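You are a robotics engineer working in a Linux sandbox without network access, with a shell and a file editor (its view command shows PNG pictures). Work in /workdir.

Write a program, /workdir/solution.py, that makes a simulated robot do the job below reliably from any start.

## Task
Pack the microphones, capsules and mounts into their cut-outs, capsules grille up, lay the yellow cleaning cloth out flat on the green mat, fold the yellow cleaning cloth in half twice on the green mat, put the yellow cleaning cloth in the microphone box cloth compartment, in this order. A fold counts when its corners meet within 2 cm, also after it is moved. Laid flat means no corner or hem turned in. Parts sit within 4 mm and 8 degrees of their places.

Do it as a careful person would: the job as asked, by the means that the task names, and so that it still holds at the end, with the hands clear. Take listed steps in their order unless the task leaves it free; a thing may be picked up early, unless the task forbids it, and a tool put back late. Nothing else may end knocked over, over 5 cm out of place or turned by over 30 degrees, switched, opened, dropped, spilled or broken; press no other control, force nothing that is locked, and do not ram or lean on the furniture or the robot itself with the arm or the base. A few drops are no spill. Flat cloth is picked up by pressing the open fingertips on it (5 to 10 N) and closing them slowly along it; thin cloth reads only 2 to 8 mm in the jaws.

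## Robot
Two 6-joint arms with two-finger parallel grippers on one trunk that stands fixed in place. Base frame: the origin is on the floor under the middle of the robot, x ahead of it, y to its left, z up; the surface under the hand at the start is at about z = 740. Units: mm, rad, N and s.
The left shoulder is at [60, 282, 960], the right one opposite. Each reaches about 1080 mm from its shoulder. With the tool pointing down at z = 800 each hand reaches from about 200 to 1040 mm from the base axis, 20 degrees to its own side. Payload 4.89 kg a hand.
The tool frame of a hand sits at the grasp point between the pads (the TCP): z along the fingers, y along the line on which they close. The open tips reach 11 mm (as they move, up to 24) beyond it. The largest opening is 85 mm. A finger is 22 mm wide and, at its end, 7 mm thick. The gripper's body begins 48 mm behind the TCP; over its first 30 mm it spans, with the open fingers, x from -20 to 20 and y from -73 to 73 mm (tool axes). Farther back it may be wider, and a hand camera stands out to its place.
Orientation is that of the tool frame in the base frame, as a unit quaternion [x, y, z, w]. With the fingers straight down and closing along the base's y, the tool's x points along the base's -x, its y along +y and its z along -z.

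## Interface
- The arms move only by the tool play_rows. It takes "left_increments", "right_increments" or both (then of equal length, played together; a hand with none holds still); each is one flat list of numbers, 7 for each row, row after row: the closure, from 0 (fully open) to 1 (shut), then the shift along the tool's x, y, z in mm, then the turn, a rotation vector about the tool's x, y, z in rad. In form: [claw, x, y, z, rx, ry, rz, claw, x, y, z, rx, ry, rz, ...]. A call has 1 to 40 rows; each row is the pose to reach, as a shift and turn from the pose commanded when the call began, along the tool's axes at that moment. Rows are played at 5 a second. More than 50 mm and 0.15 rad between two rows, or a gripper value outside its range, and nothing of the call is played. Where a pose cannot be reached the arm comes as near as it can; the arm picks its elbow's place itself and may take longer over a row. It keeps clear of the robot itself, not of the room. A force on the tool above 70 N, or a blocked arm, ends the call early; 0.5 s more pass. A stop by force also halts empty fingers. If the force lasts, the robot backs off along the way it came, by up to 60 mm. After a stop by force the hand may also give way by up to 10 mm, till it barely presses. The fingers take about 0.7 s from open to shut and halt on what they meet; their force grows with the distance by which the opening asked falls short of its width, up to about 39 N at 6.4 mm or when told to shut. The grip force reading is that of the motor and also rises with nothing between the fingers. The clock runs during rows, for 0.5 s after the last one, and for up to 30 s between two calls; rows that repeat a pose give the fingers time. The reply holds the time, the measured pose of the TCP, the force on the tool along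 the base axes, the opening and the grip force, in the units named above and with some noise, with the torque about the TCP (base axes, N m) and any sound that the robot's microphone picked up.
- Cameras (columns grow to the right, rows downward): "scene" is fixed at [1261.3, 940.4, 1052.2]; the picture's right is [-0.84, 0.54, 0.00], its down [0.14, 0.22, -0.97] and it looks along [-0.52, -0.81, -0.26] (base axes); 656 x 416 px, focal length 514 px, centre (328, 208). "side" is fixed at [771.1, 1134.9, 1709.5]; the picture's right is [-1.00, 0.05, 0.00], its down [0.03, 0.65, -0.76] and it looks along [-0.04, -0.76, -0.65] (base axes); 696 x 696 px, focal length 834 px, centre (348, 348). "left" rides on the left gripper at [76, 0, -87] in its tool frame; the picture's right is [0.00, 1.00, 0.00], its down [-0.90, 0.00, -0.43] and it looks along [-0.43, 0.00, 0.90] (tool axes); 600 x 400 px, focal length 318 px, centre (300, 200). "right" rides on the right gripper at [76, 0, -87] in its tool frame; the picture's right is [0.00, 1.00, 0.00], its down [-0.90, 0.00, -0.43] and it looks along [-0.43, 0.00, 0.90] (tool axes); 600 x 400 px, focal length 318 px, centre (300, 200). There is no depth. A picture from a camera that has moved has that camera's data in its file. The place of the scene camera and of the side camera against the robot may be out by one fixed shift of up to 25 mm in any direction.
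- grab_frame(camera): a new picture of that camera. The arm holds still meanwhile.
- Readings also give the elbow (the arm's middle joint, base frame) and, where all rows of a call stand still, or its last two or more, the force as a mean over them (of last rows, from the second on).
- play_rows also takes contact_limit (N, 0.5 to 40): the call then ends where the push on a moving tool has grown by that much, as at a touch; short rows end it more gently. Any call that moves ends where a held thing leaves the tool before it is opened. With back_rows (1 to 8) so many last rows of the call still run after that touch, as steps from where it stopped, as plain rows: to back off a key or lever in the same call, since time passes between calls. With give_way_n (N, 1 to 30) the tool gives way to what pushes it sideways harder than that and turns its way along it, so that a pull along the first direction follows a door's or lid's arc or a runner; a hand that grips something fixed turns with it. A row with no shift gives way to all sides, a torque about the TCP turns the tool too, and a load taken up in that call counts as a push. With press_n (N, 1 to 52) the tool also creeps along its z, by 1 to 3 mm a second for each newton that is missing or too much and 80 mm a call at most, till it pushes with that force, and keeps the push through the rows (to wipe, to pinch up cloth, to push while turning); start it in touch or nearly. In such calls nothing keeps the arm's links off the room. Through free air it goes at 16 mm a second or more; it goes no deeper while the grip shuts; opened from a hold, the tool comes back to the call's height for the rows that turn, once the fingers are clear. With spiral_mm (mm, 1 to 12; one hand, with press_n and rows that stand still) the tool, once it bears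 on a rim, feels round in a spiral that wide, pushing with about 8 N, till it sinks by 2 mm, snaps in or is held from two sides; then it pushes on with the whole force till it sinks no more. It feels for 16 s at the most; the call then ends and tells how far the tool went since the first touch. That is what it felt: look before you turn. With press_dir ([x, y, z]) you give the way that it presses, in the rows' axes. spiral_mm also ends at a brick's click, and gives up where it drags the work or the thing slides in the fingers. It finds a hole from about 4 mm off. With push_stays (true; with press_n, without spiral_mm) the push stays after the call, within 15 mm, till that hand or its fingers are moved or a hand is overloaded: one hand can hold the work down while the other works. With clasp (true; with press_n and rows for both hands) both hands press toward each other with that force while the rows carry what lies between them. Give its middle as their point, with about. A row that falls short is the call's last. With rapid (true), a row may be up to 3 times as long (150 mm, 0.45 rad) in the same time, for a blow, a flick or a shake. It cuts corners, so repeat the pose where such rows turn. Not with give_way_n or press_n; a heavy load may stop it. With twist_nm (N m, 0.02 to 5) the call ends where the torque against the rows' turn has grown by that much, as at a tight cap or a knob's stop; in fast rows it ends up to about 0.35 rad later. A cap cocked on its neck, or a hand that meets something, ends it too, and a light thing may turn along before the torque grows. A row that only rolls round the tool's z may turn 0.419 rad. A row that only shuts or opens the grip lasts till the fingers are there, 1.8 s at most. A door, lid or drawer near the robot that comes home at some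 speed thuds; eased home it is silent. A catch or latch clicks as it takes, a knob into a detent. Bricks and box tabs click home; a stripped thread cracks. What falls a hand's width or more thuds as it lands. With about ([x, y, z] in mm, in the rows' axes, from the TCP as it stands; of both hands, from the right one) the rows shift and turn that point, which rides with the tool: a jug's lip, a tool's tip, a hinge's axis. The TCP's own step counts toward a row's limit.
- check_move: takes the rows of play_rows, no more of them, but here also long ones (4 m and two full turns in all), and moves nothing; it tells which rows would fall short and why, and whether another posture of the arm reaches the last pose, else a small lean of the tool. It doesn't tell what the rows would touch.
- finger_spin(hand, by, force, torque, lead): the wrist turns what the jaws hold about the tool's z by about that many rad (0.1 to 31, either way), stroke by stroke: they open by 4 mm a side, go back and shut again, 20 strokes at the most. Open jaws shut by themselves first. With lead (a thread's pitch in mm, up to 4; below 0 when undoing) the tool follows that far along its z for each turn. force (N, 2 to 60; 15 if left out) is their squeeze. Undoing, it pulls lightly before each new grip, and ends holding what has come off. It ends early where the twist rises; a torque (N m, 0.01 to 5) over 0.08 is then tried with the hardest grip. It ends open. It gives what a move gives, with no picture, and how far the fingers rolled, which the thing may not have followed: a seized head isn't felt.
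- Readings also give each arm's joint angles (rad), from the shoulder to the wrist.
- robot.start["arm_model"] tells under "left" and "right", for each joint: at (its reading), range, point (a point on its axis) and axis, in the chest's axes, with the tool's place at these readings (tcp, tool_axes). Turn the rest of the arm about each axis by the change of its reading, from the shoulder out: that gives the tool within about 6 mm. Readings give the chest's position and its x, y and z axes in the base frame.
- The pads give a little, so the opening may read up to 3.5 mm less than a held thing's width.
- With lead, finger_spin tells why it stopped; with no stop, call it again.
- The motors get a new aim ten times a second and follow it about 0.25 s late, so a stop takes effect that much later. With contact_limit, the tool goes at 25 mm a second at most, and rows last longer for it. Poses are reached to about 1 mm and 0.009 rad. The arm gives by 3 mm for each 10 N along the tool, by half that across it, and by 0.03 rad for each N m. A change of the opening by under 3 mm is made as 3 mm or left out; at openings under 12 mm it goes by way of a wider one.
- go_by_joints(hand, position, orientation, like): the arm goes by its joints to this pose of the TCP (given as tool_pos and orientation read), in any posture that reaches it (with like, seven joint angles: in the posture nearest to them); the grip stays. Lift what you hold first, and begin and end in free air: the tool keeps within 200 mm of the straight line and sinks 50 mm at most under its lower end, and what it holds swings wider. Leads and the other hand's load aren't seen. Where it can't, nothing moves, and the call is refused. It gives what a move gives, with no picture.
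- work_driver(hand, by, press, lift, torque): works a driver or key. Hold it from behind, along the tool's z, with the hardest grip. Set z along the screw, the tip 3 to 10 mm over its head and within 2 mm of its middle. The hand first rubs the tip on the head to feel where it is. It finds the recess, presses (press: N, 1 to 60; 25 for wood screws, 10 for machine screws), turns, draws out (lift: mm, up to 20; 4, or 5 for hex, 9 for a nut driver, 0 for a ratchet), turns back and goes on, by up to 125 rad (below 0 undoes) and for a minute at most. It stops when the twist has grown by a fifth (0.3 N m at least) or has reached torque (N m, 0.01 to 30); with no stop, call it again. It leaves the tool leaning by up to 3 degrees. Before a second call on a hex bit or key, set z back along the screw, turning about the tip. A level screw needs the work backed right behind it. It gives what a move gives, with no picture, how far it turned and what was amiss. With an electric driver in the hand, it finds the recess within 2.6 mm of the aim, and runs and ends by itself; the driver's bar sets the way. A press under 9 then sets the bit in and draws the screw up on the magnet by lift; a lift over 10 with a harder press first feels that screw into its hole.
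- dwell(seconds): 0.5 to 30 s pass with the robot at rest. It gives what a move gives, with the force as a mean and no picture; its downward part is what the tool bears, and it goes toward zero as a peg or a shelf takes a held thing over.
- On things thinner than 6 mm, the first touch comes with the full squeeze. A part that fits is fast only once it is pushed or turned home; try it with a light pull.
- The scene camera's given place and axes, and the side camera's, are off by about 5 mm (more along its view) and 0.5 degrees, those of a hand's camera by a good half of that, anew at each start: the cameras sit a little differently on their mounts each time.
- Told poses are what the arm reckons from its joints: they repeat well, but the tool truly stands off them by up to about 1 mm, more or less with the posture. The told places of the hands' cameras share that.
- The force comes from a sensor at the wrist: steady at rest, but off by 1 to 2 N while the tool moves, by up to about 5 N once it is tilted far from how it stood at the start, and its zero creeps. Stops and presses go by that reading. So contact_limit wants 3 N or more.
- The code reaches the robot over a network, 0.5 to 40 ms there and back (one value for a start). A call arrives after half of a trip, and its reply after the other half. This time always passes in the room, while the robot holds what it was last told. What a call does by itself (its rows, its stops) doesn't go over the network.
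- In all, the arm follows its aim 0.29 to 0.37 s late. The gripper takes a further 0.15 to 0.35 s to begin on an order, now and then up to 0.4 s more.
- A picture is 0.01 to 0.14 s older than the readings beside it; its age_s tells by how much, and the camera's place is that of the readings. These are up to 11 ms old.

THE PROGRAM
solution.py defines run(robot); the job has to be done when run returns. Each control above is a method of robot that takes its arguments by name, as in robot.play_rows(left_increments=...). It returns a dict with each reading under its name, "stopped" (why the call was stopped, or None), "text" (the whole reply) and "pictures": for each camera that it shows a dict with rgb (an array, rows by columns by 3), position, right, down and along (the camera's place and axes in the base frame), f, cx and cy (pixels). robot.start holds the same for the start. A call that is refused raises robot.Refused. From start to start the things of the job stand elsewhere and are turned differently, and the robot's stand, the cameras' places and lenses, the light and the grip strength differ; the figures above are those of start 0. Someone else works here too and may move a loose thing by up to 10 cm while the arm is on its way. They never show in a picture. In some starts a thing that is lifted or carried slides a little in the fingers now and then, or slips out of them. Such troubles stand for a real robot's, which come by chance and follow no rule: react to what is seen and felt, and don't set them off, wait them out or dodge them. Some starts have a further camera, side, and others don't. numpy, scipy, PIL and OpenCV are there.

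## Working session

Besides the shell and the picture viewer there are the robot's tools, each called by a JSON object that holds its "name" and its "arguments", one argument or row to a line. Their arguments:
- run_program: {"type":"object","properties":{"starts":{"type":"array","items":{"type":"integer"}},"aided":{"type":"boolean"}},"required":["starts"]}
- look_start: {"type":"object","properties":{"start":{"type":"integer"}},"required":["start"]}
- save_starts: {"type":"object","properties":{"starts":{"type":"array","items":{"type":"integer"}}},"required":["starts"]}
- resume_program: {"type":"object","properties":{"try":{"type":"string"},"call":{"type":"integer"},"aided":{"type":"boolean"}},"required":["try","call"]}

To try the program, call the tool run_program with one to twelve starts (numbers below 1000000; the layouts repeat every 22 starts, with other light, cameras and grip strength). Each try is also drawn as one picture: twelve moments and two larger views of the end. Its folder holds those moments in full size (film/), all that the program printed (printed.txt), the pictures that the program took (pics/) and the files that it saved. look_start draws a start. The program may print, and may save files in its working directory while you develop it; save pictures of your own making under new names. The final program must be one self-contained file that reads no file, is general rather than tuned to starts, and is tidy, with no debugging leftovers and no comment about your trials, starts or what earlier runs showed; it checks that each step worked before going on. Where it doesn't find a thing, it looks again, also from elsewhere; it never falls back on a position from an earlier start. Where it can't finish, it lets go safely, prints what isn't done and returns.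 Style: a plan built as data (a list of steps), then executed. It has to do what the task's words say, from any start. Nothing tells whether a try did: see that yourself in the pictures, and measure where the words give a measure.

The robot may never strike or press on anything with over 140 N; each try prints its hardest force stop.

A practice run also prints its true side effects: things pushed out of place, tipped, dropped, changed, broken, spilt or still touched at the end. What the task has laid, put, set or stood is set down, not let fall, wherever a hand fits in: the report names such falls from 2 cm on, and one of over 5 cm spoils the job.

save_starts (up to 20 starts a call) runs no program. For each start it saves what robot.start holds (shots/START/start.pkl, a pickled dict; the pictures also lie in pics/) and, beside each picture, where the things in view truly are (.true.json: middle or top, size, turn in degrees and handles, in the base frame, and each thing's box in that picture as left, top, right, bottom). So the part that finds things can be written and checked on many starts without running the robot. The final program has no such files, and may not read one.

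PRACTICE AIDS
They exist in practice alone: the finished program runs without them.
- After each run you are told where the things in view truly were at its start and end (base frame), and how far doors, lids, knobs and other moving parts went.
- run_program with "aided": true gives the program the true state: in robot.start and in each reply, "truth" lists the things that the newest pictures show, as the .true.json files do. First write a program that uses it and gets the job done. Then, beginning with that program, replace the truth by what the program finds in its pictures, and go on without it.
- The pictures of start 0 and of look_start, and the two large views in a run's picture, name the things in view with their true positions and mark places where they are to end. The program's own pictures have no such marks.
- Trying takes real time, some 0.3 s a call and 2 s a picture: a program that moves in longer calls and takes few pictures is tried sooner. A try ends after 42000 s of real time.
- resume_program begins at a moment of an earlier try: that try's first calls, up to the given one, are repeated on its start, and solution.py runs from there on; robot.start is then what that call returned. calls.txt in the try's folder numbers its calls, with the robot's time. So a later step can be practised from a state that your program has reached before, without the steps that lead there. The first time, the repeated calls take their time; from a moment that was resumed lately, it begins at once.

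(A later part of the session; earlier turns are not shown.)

```bash
cd /workdir; ls; ls fin; wc -l fin/*; cat build.sh; cat fin/a_motion.py
```

```text
build.sh
cyc.py
dv.py
exp1.py
exp10.py
exp11.py
exp12.py
exp13.py
exp14.py
exp15.py
exp16.py
exp17.py
exp18.py
exp19.py
exp2.py
exp20.py
exp21.py
exp22.py
exp3.py
exp4.py
exp5.py
exp6.py
exp7.py
exp8.py
exp9.py
exph.py
exphead.py
fake.py
fake2.py
fake3.py
fake4.py
fake5.py
fake6.py
fake7.py
fake8.py
fin
lastpics.py
lay.py
mk.sh
mont.py
old
parked.pkl
pics
reach.py
runs
shots
show.py
solution.py
src
st.py
start0
t1.py
t10.py
t11.py
t12.py
t13.py
t14.py
t15.py
t16.py
t17.py
t18.py
t19.py
t2.py
t20.py
t21.py
t3.py
t4.py
t5.py
t6.py
t7.py
t8.py
t9.py
tools_summary.py
u1.py
u10.py
u11.py
u12.py
u13.py
u14.py
u2.py
u3.py
u4.py
u5.py
u6.py
u7.py
u8.py
u9.py
v
var.sh
wall.py
x1.py
x2.py
x3.py
x4.py
xh.py
y1.py
y2.py
y3.py
a_motion.py
b_vision.py
c_kit.py
d_cloth.py
dev.py
e_scene.py
f_pack.py
g_hands.py
h_flatten.py
i_fold.py
j_plan.py
   232 fin/a_motion.py
   189 fin/b_vision.py
   149 fin/c_kit.py
   141 fin/d_cloth.py
    68 fin/dev.py
   169 fin/e_scene.py
   248 fin/f_pack.py
   212 fin/g_hands.py
   192 fin/h_flatten.py
   233 fin/i_fold.py
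    60 fin/j_plan.py
  1893 total
#!/bin/bash
cd /workdir; mode=$1; shift
if [ $mode = final ]; then cat fin/[a-j]_*.py | grep -vE '^\s*log\(' > solution.py; else cat fin/[a-j]_*.py fin/dev.py "$@" > solution.py; fi
python3 -c "import ast;ast.parse(open('/workdir/solution.py').read())"
"""Packs a microphone kit, then lays out, folds and stows its cleaning cloth, guided by the hands' cameras."""
import itertools
from collections import namedtuple
from functools import partial

import cv2
import numpy as np
from scipy import ndimage, optimize
from scipy.spatial.transform import Rotation

HANDS = ("left", "right")
UP = np.array([0.0, 0.0, 1.0])
TIP = 24.0            # the shut fingertips end this far beyond the TCP
FULL_OPEN = 85.0
TABLE = 740.0
CAMERA = np.array([76.0, 0.0, -87.0 - TIP])       # from the fingertips, in the tool's axes


class Halt(Exception):
    """A step cannot go on."""


# ---------------------------------------------------------------- geometry and motion

def other_than(hand):
    return HANDS[hand == HANDS[0]]


def unit(v):
    return np.asarray(v, float) / max(np.linalg.norm(v), 1e-9)


def heading(angle):
    return np.array([np.cos(angle), np.sin(angle), 0.0])


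def angle_of(v):
    return float(np.arctan2(v[1], v[0]))


def wrap(angle, period=2 * np.pi):
    return (angle + period / 2) % period - period / 2


def at(point, z):
    return np.array([point[0], point[1], z], float)


def turn(vector):
    return Rotation.from_rotvec(vector).as_matrix()


def tool_down(yaw, lean=0.0):
    """Tool axes with the camera looking toward `yaw`, the fingers leaning that way by `lean`."""
    return turn(UP * yaw) @ turn([0.0, -lean, 0.0]) @ np.diag([-1.0, 1.0, -1.0])


class Arm:
    """Geometry of one arm and the pose and opening that it was last told."""
    UPPER_ARM, FOREARM = 425.0, 392.0
    LONGEST, SHORTEST, ROLL = 806.0, 170.0, 2.9

    def __init__(self, name, start):
        self.name = name
        points = np.array(start["arm_model"][name]["point"], float)
        self.base = points[0] + np.array(start["chest position"], float)
        self.offset = 135.0 * np.sign(points[0][1])
        self.opening = min(start[name + "_opening"], FULL_OPEN)
        self.sync(start)

    def sync(self, reply):
        self.axes = Rotation.from_quat(reply[self.name + "_orientation"]).as_matrix()
        self.tip = np.array(reply[self.name + "_tool_pos"], float) + TIP * self.axes[:, 2]

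    def bearing(self, point):
        return angle_of(point - self.base)

    def wrist(self, tip, axes):
        """The way that the arm points, the way of the wrist's link, and the wrist's place from the shoulder."""
        last = tip - (242.0 + TIP) * axes[:, 2] - self.base
        radius = max(np.hypot(last[0], last[1]), abs(self.offset))
        ahead = heading(angle_of(last) + np.arcsin(self.offset / radius))
        link = unit(np.cross(axes[:, 2], np.cross(UP, ahead)))
        return ahead, link, last - 100.0 * link

    def posture(self, tip, axes):
        """Distance from the shoulder to the wrist, and the roll of the last joint."""
        ahead, link, wrist = self.wrist(tip, axes)
        span = np.hypot(wrist @ ahead, wrist[2])
        return (span if wrist @ ahead > 0 else 0.0), np.arctan2(-link @ axes[:, 1], -link @ axes[:, 0])

    def reaches(self, tip, axes, margin=0.0):
        span, roll = self.posture(tip, axes)
        return self.SHORTEST + margin <= span <= self.LONGEST - margin and abs(roll) <= self.ROLL

    def stretched(self, tip, axes):
        """The axes, leaned along the arm by as little as brings the tip within reach."""
        span = self.posture(tip, axes)[0]
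        if self.SHORTEST <= span <= self.LONGEST:
            return axes
        hinge = np.cross(heading(self.bearing(tip)), UP) * (1.0 if span > self.LONGEST else -1.0)
        best, least = axes, np.inf
        for lean in np.arange(0.01, 1.0, 0.01):
            leaned = turn(hinge * lean) @ axes
            if leaned[2, 2] > -0.55:
                break
            span = self.posture(tip, leaned)[0]
            miss = max(span - self.LONGEST, self.SHORTEST - span)
            if miss < least:
                best, least = leaned, miss
            if miss <= 0:
                break
        return best

    def upright(self, point, yaw, wish=0.0, most=0.5):
        """The lean about the closing line, as near to the wish as may be, that reaches down to this point; or None."""
        for lean in sorted(np.arange(-most, most + 0.01, 0.02), key=lambda lean: abs(lean - wish)):
            if all(self.reaches(point + UP * rise, tool_down(yaw, lean), 3.0) for rise in (0, 30)):
                return lean
        return None

    def body(self, tip, axes, opening):
        """Balls (x, y, z, radius) that stand for the hand with its camera, the wrist and the forearm."""
        half = opening / 2
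        fingers = [(half + 4, -12, 13), (half + 10, -40, 16), (18 + 0.9 * half, -55, 20), (45 + 0.24 * half, -88, 22)]
        hand = np.array([(0, sign * y, z, radius) for y, z, radius in fingers for sign in (-1, 1)] + [
            (0, 0, -95, 32), (0, 0, -135, 42), (-45, 0, -110, 22), (*CAMERA, 24), (0, 0, -180, 45), (0, 0, -266, 55)], float)
        hand[:, :3] = tip + hand[:, :3] @ axes.T
        ahead, _, wrist = self.wrist(tip, axes)
        end = ahead * (wrist @ ahead) + UP * wrist[2]
        span = np.clip(np.linalg.norm(end), self.SHORTEST, self.LONGEST)
        rise = np.arctan2(end[2], end @ ahead) + np.arccos(
            (self.UPPER_ARM ** 2 + span ** 2 - self.FOREARM ** 2) / (2 * self.UPPER_ARM * span))
        elbow = self.UPPER_ARM * (np.cos(rise) * ahead + np.sin(rise) * UP)
        inward = np.cross(ahead, UP) * self.offset
        links = np.r_[[wrist, (wrist + end) / 2], np.linspace(end, elbow, 7), [elbow + inward / 2], inward + np.linspace(elbow, 0 * elbow, 7)]
        return np.r_[hand, np.c_[self.base + links, np.full(len(links), 52.0)]]

    def spelled(self, tip, axes):
        """A pose as tip, lean and yaw; between two of them the roll goes the way round that the last joint allows."""
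        lean = unit(np.cross(-UP, axes[:, 2])) * np.arccos(np.clip(-axes[2, 2], -1.0, 1.0))
        free = self.bearing(tip) + wrap(self.posture(tip, axes)[1])
        return np.r_[tip, lean, free + wrap(angle_of(-(turn(-lean) @ axes)[:, 0]) - free)]


class Rig:
    """Moves the fingertips of one or both hands through waypoints in the base frame."""

    def __init__(self, robot):
        self.robot = robot
        self.reply = robot.start
        self.arms = {name: Arm(name, robot.start) for name in HANDS}

    def read(self, hand, what):
        return self.reply[f"{hand}_{what}"]

    def gap(self, rows):
        """The least distance between the arms in these rows; a hand without rows stands still."""
        one, other = (np.array([arm.body(*pose) for pose in rows.get(hand, [(arm.tip, arm.axes, arm.opening)])])
                      for hand, arm in self.arms.items())
        one, other = one[:, :, None], other[:, None]
        return (np.linalg.norm(one[..., :3] - other[..., :3], axis=-1) - one[..., 3] - other[..., 3]).min()

    def rows(self, ways, step):
        """Rows (tip, axes, opening) for each hand; the hands pass their waypoints together."""
        last = {hand: (self.arms[hand].tip, self.arms[hand].axes, self.arms[hand].opening) for hand in ways}
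        rows = {hand: [last[hand]] for hand in ways}
        for index in range(max(map(len, ways.values()))):
            ends = {}
            for hand, way in ways.items():
                given = tuple(way[min(index, len(way) - 1)]) + (None, None)
                goal = tuple(old if new is None else new for old, new in zip(last[hand], given))
                ends[hand] = [np.r_[self.arms[hand].spelled(*pose[:2]), pose[2]] for pose in (last[hand], goal)]
                last[hand] = goal
            count = max(max(np.linalg.norm((end - start)[:3]) / step, np.linalg.norm((end - start)[3:7]) / 0.14, 1.0)
                        for start, end in ends.values())
            for share in np.linspace(0.0, 1.0, int(np.ceil(count - 1e-6)) + 1)[1:]:
                goals = {}
                for hand, (start, end) in ends.items():
                    mix = start + share * (end - start)
                    goals[hand] = mix[:3], self.arms[hand].stretched(mix[:3], turn(mix[3:6]) @ tool_down(mix[6])), mix[7]
                self.extend(rows, goals)
        return {hand: own[1:] for hand, own in rows.items()}

    @staticmethod
    def extend(rows, goals):
        """Adds each hand's goal to its rows, in as many steps as the robot needs."""
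        starts = {hand: rows[hand][-1] for hand in goals}
        spins = {hand: Rotation.from_matrix(goals[hand][1] @ starts[hand][1].T).as_rotvec() for hand in goals}
        count = int(max(max((np.linalg.norm(goals[hand][0] - starts[hand][0]) + TIP * np.linalg.norm(spin)) / 49.5,
                            np.linalg.norm(spin) / 0.148) for hand, spin in spins.items())) + 1
        for share in np.arange(1, count + 1) / count:
            for hand, (tip, axes, opening) in starts.items():
                rows[hand].append((tip + share * (goals[hand][0] - tip), turn(share * spins[hand]) @ axes,
                                   opening + share * (goals[hand][2] - opening)))

    def play(self, rows, **options):
        """Plays the rows and returns why they were stopped, or None."""
        for first in range(0, max(map(len, rows.values())), 40):
            increments = {}
            for hand, own in rows.items():
                arm, flat = self.arms[hand], []
                for tip, axes, opening in own[first:first + 40]:
                    flat.append(np.clip(1.0 - opening / FULL_OPEN, 0.0, 1.0))
                    flat.extend(arm.axes.T @ (tip - arm.tip - TIP * (axes[:, 2] - arm.axes[:, 2])))
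                    flat.extend(Rotation.from_matrix(arm.axes.T @ axes).as_rotvec())
                increments[hand + "_increments"] = [float(value) for value in flat]
            self.reply = self.robot.play_rows(**increments, **options)
            stopped = self.reply["stopped"]
            for hand, own in rows.items():
                arm = self.arms[hand]
                arm.tip, arm.axes, arm.opening = own[first:first + 40][-1]
                miss = np.linalg.norm(arm.tip - TIP * arm.axes[:, 2] - self.read(hand, "tool_pos"))
                if miss > 15.0 and not stopped:
                    stopped = f"the {hand} hand fell short"
            if stopped or "press_n" in options:
                for hand in rows:
                    self.arms[hand].sync(self.reply)
            if stopped:
                return stopped
        return None

    def move(self, step=45.0, hold=0, options=None, **ways):
        """ways: for each hand a list of (tip, axes, opening); None keeps what was before."""
        rows = self.rows(ways, step)
        if self.gap(rows) < min(-6.0, self.gap({}) - 3.0):
            log("MEET", round(self.gap(rows)), round(self.gap({})))
            return "the arms would meet"
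        return self.play({hand: own + own[-1:] * hold for hand, own in rows.items()}, **(options or {}))

    def picture(self, camera):
        return self.robot.grab_frame(camera=camera)["pictures"][camera]
```

```bash
cd /workdir; cat fin/b_vision.py fin/c_kit.py
```

```text
# ---------------------------------------------------------------- pictures

def project(picture, points):
    """Pixels at which the picture shows these points."""
    rel = np.asarray(points, float) - picture["position"]
    depth = np.maximum(rel @ picture["along"], 1e-3)
    return np.stack([picture["cx"] + picture["f"] * (rel @ picture["right"]) / depth,
                     picture["cy"] + picture["f"] * (rel @ picture["down"]) / depth], -1) - 0.5


def rays(picture, pixels):
    pixels = np.asarray(pixels, float) + 0.5
    return (picture["along"] + (pixels[..., :1] - picture["cx"]) / picture["f"] * picture["right"]
            + (pixels[..., 1:] - picture["cy"]) / picture["f"] * picture["down"])


def on_level(picture, pixels, z):
    """Where the rays through these pixels meet the level z."""
    ray = rays(picture, pixels)
    return picture["position"] + ray * ((z - picture["position"][2]) / np.minimum(ray[..., 2:], -1e-3))


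def remounted(picture, error):
    """The picture with its camera shifted and turned by this error of its mount."""
    axes = np.c_[picture["right"], picture["down"], picture["along"]]
    right, down, along = (axes @ turn(error[3:])).T
    return dict(picture, position=picture["position"] + axes @ error[:3], right=right, down=down, along=along)


def sample(image, pixels):
    pixels = np.asarray(pixels, np.float32)
    return cv2.remap(image, pixels[..., 0], pixels[..., 1], cv2.INTER_LINEAR, borderMode=cv2.BORDER_REPLICATE)


def in_sight(picture, pixels, border=2.0):
    """Which of these pixels lie in the picture and are not hidden by the fingers."""
    height, width = picture["rgb"].shape[:2]
    column, row = pixels[..., 0], pixels[..., 1]
    inside = (column > border) & (column < width - 1 - border) & (row > border) & (row < height - 1 - border)
    side, down = (column - picture["cx"]) / picture["f"], (row - picture["cy"]) / picture["f"]
    if picture.get("opening", FULL_OPEN) < FULL_OPEN - 1:
        return inside & (down < 0.04)
    return inside & ((down < 0.125) | (abs(side) < 0.31))


def placed(pose, points):
    """Base-frame points from points given in the frame of a pose (x, y, yaw) on the table."""
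    return np.asarray(points, float) @ turn(UP * pose[2]).T + at(pose, TABLE)


def within(pose, points):
    return (np.asarray(points, float) - at(pose, TABLE)) @ turn(UP * pose[2])


class Chart:
    """A picture redrawn as seen from straight above, true to scale at one height over the table."""

    def __init__(self, picture, pose, half, height=0.0, scale=2.0):
        self.pose, self.half, self.height, self.scale = pose, half, height, scale
        count = int(round(2 * half / scale)) + 1
        self.points = self.point(np.dstack(np.meshgrid(np.arange(count), np.arange(count))))
        pixels = project(picture, self.points)
        self.seen = in_sight(picture, pixels)
        self.rgb = sample(picture["rgb"].astype(np.float32), pixels)
        self.hue = self.rgb / (self.rgb.sum(2, keepdims=True) + 10.0)

    def point(self, cells):
        flat = np.asarray(cells, float) * self.scale - self.half
        return placed(self.pose, np.concatenate([flat, np.full_like(flat[..., :1], self.height)], -1))

    def cell(self, points):
        return (within(self.pose, points)[..., :2] + self.half) / self.scale

    def shows(self, *colours):
        red, green, blue = np.moveaxis(self.hue, 2, 0)
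        masks = {
            "blue": (blue - red > 0.09) & (blue - green > 0.03),
            "green": (green - red > 0.05) & (green - blue > 0.04),
            "yellow": (green - blue > 0.19) & (red > green),
            "wood": (red - blue > 0.09) & (green - blue > 0.025) & (green - blue < 0.17) & (red - green < 0.17),
            "grey": (abs(red - blue) < 0.08) & (abs(green - (red + blue) / 2) < 0.03),
        }
        return self.seen & np.any([masks[colour] for colour in colours], axis=0)


def match(picture, around, half, height, colours, pattern, least):
    """The pose round this point at which the pattern's weights, one layer for each colour, suit the picture best."""
    scale, reach = 5.0, 56
    chart = Chart(picture, np.r_[around[:2], 0.0], half + scale * reach, height, scale)
    layers = [chart.shows(*colour.split()).astype(np.float32) for colour in colours]
    grid = np.dstack(np.meshgrid(*[np.arange(-reach, reach + 1) * scale] * 2))
    best, pose = least, None
    for yaw in np.radians(np.arange(0, 360, 4)):
        weights = np.float32(pattern(*np.moveaxis(grid @ turn(UP * yaw)[:2, :2], 2, 0)))
        score = sum(cv2.matchTemplate(layer, weight, cv2.TM_CCORR) for layer, weight in zip(layers, weights))
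        _, top, _, cell = cv2.minMaxLoc(score / np.maximum(weights, 0).sum())
        if top > best:
            best, pose = top, np.r_[chart.point(np.add(cell, reach))[:2], yaw]
    return pose


def blobs(mask, least):
    """The connected parts of the mask with at least so many cells, largest first."""
    labels, _ = ndimage.label(mask)
    sizes = np.bincount(labels.ravel())[1:]
    return [labels == index + 1 for index in np.argsort(-sizes) if sizes[index] >= least]


# ---------------------------------------------------------------- outlines

SHADES = {"red": (1, 0, 0), "less red": (-1, 0, 0), "blue": (0, 0, 1), "warm": (0.5, 0, -0.5), "cool": (-0.7, 0, 0.7)}


def side(start, end, count, heights, shade):
    """Points of a straight edge with the outside to its right.

    Each is (x, y, normal x, normal y, height seen from outside, height seen from inside, shade),
    where the shade is the mix of colours that is stronger on the outside.
    """
    normal = np.cross(unit(at(np.subtract(end, start), 0)), UP)[:2]
    return [(*point, *normal, *heights, *SHADES[shade]) for point in np.linspace(start, end, count)]


def rectangle(middle, half, inset, spacing, heights, shade):
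    points = []
    for quarter in range(4):
        out, along = heading(quarter * np.pi / 2)[:2], heading((quarter + 1) * np.pi / 2)[:2]
        reach = abs(along) @ half - inset
        centre = np.add(middle, out * (abs(out) @ half))
        count = int(np.clip(2 * reach / spacing, 5, 12))
        points += side(centre - along * reach, centre + along * reach, count, heights, shade)
    return points


def circle(middle, radius, heights, shade, sense=1.0):
    normals = [heading(angle)[:2] for angle in np.arange(16) * np.pi / 8]
    return [(*(middle + radius * n), *(sense * n), *heights, *SHADES[shade]) for n in normals]


def find_edges(picture, outline, pose, reach):
    """For each point of the outline, the strongest fitting edge within `reach` pixels."""
    normals = np.c_[outline[:, 2:4], np.zeros(len(outline))]
    outside = ((within(pose, picture["position"])[:2] - outline[:, :2]) * outline[:, 2:4]).sum(1) > 0
    points = np.c_[outline[:, :2], np.where(outside, outline[:, 4], outline[:, 5])]
    pixels = project(picture, placed(pose, points))
    along = project(picture, placed(pose, points + np.cross(UP, normals))) - pixels
    along /= np.linalg.norm(along, axis=1, keepdims=True)
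    across = along[:, ::-1] * [-1, 1]
    across *= np.sign(((project(picture, placed(pose, points + normals)) - pixels) * across).sum(1))[:, None]
    offsets = np.arange(-reach - 1, reach + 1.01, 0.5)
    line = pixels[:, None] + offsets[:, None] * across[:, None]
    rgb = picture["rgb"].astype(np.float32)
    colours = sum(sample(rgb, line + shift * along[:, None]) for shift in (-1.5, 0, 1.5)) / 3
    profile = (colours * outline[:, None, 6:]).sum(2)
    rise = profile[:, 2:] - profile[:, :-2]
    peak = np.clip(rise.argmax(1), 1, rise.shape[1] - 2)
    before, top, after = (rise[np.arange(len(peak)), peak + shift] for shift in (-1, 0, 1))
    offset = offsets[peak + 1] + 0.25 * (before - after) / np.minimum(before - 2 * top + after, -1e-6)
    visible = in_sight(picture, pixels, reach + 3)
    found = visible & (top >= np.maximum(np.maximum(before, after), 0.045 * colours.mean((1, 2)) + 0.5))
    return points[found], (pixels + offset[:, None] * across)[found], across[found], visible.sum()


def tamed(misses):
    """Residuals in which the outliers count for little."""
    return np.sign(misses) * np.sqrt(np.log1p(misses ** 2))


def fit_outline(pictures, outline, pose, reaches=(6, 3, 2), calibrate=False):
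    """Pose of an outline that suits the pictures, the share of it confirmed, and the camera's error."""
    spread = np.array([20, 20, 0.3] + [2.0, 2.0, 4.0, 0.003, 0.003, 0.003] * calibrate)
    guess = np.r_[pose[:3], np.zeros(6 * calibrate)]
    value = guess

    def views(value):
        return [remounted(picture, value[3:]) for picture in pictures] if calibrate else pictures

    def misses(value, edges):
        return np.concatenate([((project(view, placed(value, points)) - pixels) * across).sum(1)
                               for view, (points, pixels, across, _) in zip(views(value), edges)])

    for reach in reaches:
        edges = [find_edges(view, outline, value, reach) for view in views(value)]
        value = optimize.least_squares(lambda v: np.r_[tamed(misses(v, edges) / (0.2 * reach)), (v - guess) / spread],
                                       value, x_scale=spread).x
    share = (abs(misses(value, edges)) < 1.0).sum() / max(sum(edge[3] for edge in edges), 12)
    return value[:3], share, value[3:]


# ---------------------------------------------------------------- the box and its parts

FLOOR, FOAM, RIM = 8.0, 18.0, 28.0            # heights over the table
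BOX_HALF, INNER_HALF = (125.0, 170.0), (119.0, 164.0)
DIVIDER, COMPARTMENT = -40.5, 63.0            # along the box's y
COMPARTMENT_HALF = (119.0, 101.0)
CUT_OUTS = {                                  # x, y, and the yaw of the part's long side
    "microphone": [(-45.4, -78.5, 0.0), (-45.4, -128.5, 0.0)],
    "capsule": [(45.8, -78.5, 0.0), (45.8, -128.5, 0.0)],
    "mount": [(90.8, -73.5, np.pi / 2), (90.8, -133.5, np.pi / 2)],
}
SIZES = {"microphone": (120.0, 20.0, 20.0), "capsule": (21.0, 21.0, 28.0), "mount": (32.0, 20.0, 33.0)}


def compartment_of(box):
    return np.r_[placed(box, [0, COMPARTMENT, 0])[:2], box[2]]


def box_outline(filled):
    """The edges of the box's two halves, and of the cut-outs but for the filled ones."""
    points = rectangle((0, -103.4), (118.5, 60.1), 18, 12, (RIM, FOAM), "warm")
    points += rectangle((0, 62.8), (118.5, 100.8), 18, 12, (RIM, FLOOR), "warm")
    for kind, index in itertools.product(CUT_OUTS, (0, 1)):
        middle, half = CUT_OUTS[kind][index][:2], {"microphone": (61.0, 11.1), "mount": (10.4, 16.5)}.get(kind)
        if (kind, index) not in filled:
            points += rectangle(middle, half, 3, 8, (FOAM, FOAM), "red") if half else circle(middle, 10.8, (FOAM, FOAM), "red")
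    return np.array(points)


def find_box(picture, around, half):
    """Rough pose of the box from the colours of its compartment, foam and divider, or None."""
    def pattern(x, y):
        inner = (abs(x) < INNER_HALF[0]) & (abs(y) < INNER_HALF[1])
        rim = (abs(x) < BOX_HALF[0] + 12) & (abs(y) < BOX_HALF[1] + 12) & ~inner
        return [(inner & (y > DIVIDER)) - 2.0 * rim, (inner & (y < DIVIDER)) - 2.0 * rim, 3.0 * (inner & (abs(y - DIVIDER) < 4))]

    return match(picture, around, half, FOAM, ("blue yellow", "grey", "wood"), pattern, 0.4)


Part = namedtuple("Part", "kind pose level")


def top_outline(kind, level):
    """The edges of a part's top that show on any ground: grille, stud, or the two ends."""
    top = (level + SIZES[kind][2],) * 2
    if kind == "capsule":
        return np.array(circle((0, 0), 8.6, top, "red"))
    if kind == "mount":
        return np.array(circle((0, 0), 4.8, top, "less red"))
    return np.array(side((59.5, -3), (59.5, 3), 6, top, "less red") + side((-59.5, 3), (-59.5, -3), 6, top, "less red"))


def level_at(box, point):
    """Height over the table of what a part stands on at this point."""
    x, y, _ = within(box, point)
    if abs(x) > BOX_HALF[0] or abs(y) > BOX_HALF[1]:
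        return 0.0
    sunk = any(np.hypot(x - cut[0], y - cut[1]) < 6 for cuts in CUT_OUTS.values() for cut in cuts)
    return FLOOR if sunk or y > DIVIDER else FOAM


def peaks(score, least, apart):
    rows, columns = np.nonzero((score > least) & (score == ndimage.maximum_filter(score, apart)))
    return sorted(zip(columns, rows), key=lambda cell: -score[cell[::-1]])[:6]


def rings(light):
    """Cells round which the bright ring of a capsule shows."""
    x, y = np.meshgrid(*[np.arange(-14, 15)] * 2)
    radius, sector = np.hypot(x, y), np.floor(np.arctan2(y, x) * 4 / np.pi) % 8
    steps = []
    for index in range(8):
        bands = [(sector == index) & (abs(radius - middle) < 0.9) for middle in (9.6, 5.5, 13.0)]
        ring, inside, outside = (cv2.filter2D(light, -1, (band / band.sum()).astype(np.float32)) for band in bands)
        steps.append(ring - np.maximum(inside, outside))
    return peaks(np.sort(steps, axis=0)[1:4].mean(0), 0.3, 11)


def studs(light, chart, compartment):
    """Cells at which the stud of a mount shows: a bright spot that is brass, or sits on black amid the blue."""
    red, green, blue = np.moveaxis(cv2.blur(chart.hue, (3, 3)), 2, 0)
    brass = (green - blue > 0.07 + 0.8 * (red - green)) & (green - blue > 0.13) & (red > green) & (light > 1.2)
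    black = compartment & (abs(blue - red) < 0.07) & (light < 0.9)
    brassy, on_black, dark = (ndimage.uniform_filter(mask.astype(float), size)
                              for mask, size in ((brass, 15), (black, 31), ((light < 1.25) & chart.seen, 25)))
    glow = ndimage.gaussian_filter(np.minimum(light, 2.2) + brass, 3.0)
    return peaks(glow * ((brassy > 0.02) | (on_black > 0.15)) * (dark > 0.5), 1.4, 21)


def mount_pose(picture, middle, level, on_blue):
    """The pose round this stud at which the base's edges and the bright ends of the cross-bolt show best."""
    base = np.array(rectangle((0, 0), (15.8, 9.8), 2, 3, (level + 0.5, level + 13.5), "cool" if on_blue else "blue"))
    red = cv2.blur(picture["rgb"][..., 0].astype(np.float32), (5, 5))
    poses, edges, bolts = [np.r_[middle[:2], yaw] for yaw in np.arange(24) * np.pi / 24], [], []
    for pose in poses:
        points, pixels, _, _ = find_edges(picture, base, pose, 3)
        edges.append((np.linalg.norm(project(picture, placed(pose, points)) - pixels, axis=1) < 1.5).sum())
        bolts.append(sample(red, project(picture, placed(pose, [[[0, -8, level + 23], [0, 8, level + 23]]]))).min())
    pose = poses[np.argmax(np.array(edges) + (4.0 if on_blue else 30.0) * np.array(bolts) / max(max(bolts), 1.0))]
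    return fit_outline([picture], np.r_[top_outline("mount", level), base], pose, (3, 2))[0] if on_blue else pose


def find_parts(picture, box):
    """The parts that the picture shows standing, or for a microphone lying, in or beside the box."""
    chart = Chart(picture, box, 290.0, FLOOR + 24.0, 1.0)
    local = within(box, chart.points)
    inner = chart.seen & (abs(local[..., :2]) < INNER_HALF).all(2)
    if inner.sum() < 1000:
        return []
    light = (chart.rgb[..., 0] / np.median(chart.rgb[..., :2][inner]) * chart.seen).astype(np.float32)
    guesses = []
    metal = (light > 1.3) & (abs(chart.hue[..., 0] - chart.hue[..., 2] - 0.035) < 0.09)
    metal = ndimage.binary_opening(ndimage.binary_closing(metal, np.ones((4, 4))), np.ones((4, 4)))
    for blob in blobs(metal, 600):
        cell, size, degrees = cv2.minAreaRect(cv2.findNonZero(blob.astype(np.uint8)))
        if 100 < max(size) < 145 and min(size) < 32:
            guesses.append(("microphone", cell, box[2] + np.radians(degrees + 90 * (size[1] > size[0]))))
    guesses += [("capsule", cell, 0.0) for cell in rings(light)]
    guesses += [("mount", cell, 0.0) for cell in studs(light, chart, inner & (local[..., 1] > DIVIDER + 10))]
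    parts = []
    for kind, cell, yaw in guesses:
        pixel = project(picture, chart.point(cell))
        level = level_at(box, on_level(picture, pixel, TABLE + FLOOR + SIZES[kind][2]))
        middle = on_level(picture, pixel, TABLE + level + SIZES[kind][2] - 5.0 * (kind == "microphone"))
        if any(clearance(middle, part.pose, np.divide(SIZES[part.kind][:2], 2)) < 6 for part in parts):
            continue
        pose, share, _ = fit_outline([picture], top_outline(kind, level), np.r_[middle[:2], yaw], (5, 3, 2))
        if kind == "microphone":
            pose = np.r_[(middle + heading(yaw) * (heading(yaw) @ at(pose - middle, 0)))[:2], yaw]
        if share > {"microphone": 0.45, "capsule": 0.8, "mount": 0.3}[kind]:
            if kind == "mount":
                pose = mount_pose(picture, pose, level, level == FLOOR and within(box, middle)[1] > DIVIDER)
            parts.append(Part(kind, pose, level))
    return parts


def clearance(points, pose, half):
    """Distance of the points from a rectangle, negative inside."""
    excess = abs(within(pose, points)[..., :2]) - half
    return np.linalg.norm(np.maximum(excess, 0), axis=-1) + np.minimum(excess.max(-1), 0)


def room_at_box(box, balls):
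    """The least gap between these balls (x, y, z, radius) and the box's walls or its packed half."""
    points, foam = balls[:, :3], np.r_[placed(box, [0, -103, 0])[:2], box[2]]
    solids = [(abs(clearance(points, box, np.add(INNER_HALF, 3))) - 3, RIM), (clearance(points, foam, (119, 65)), FLOOR + SIZES["mount"][2])]
    return min((np.hypot(np.maximum(aside, 0), np.maximum(points[:, 2] - TABLE - top, 0)) - balls[:, 3]).min() for aside, top in solids)
```

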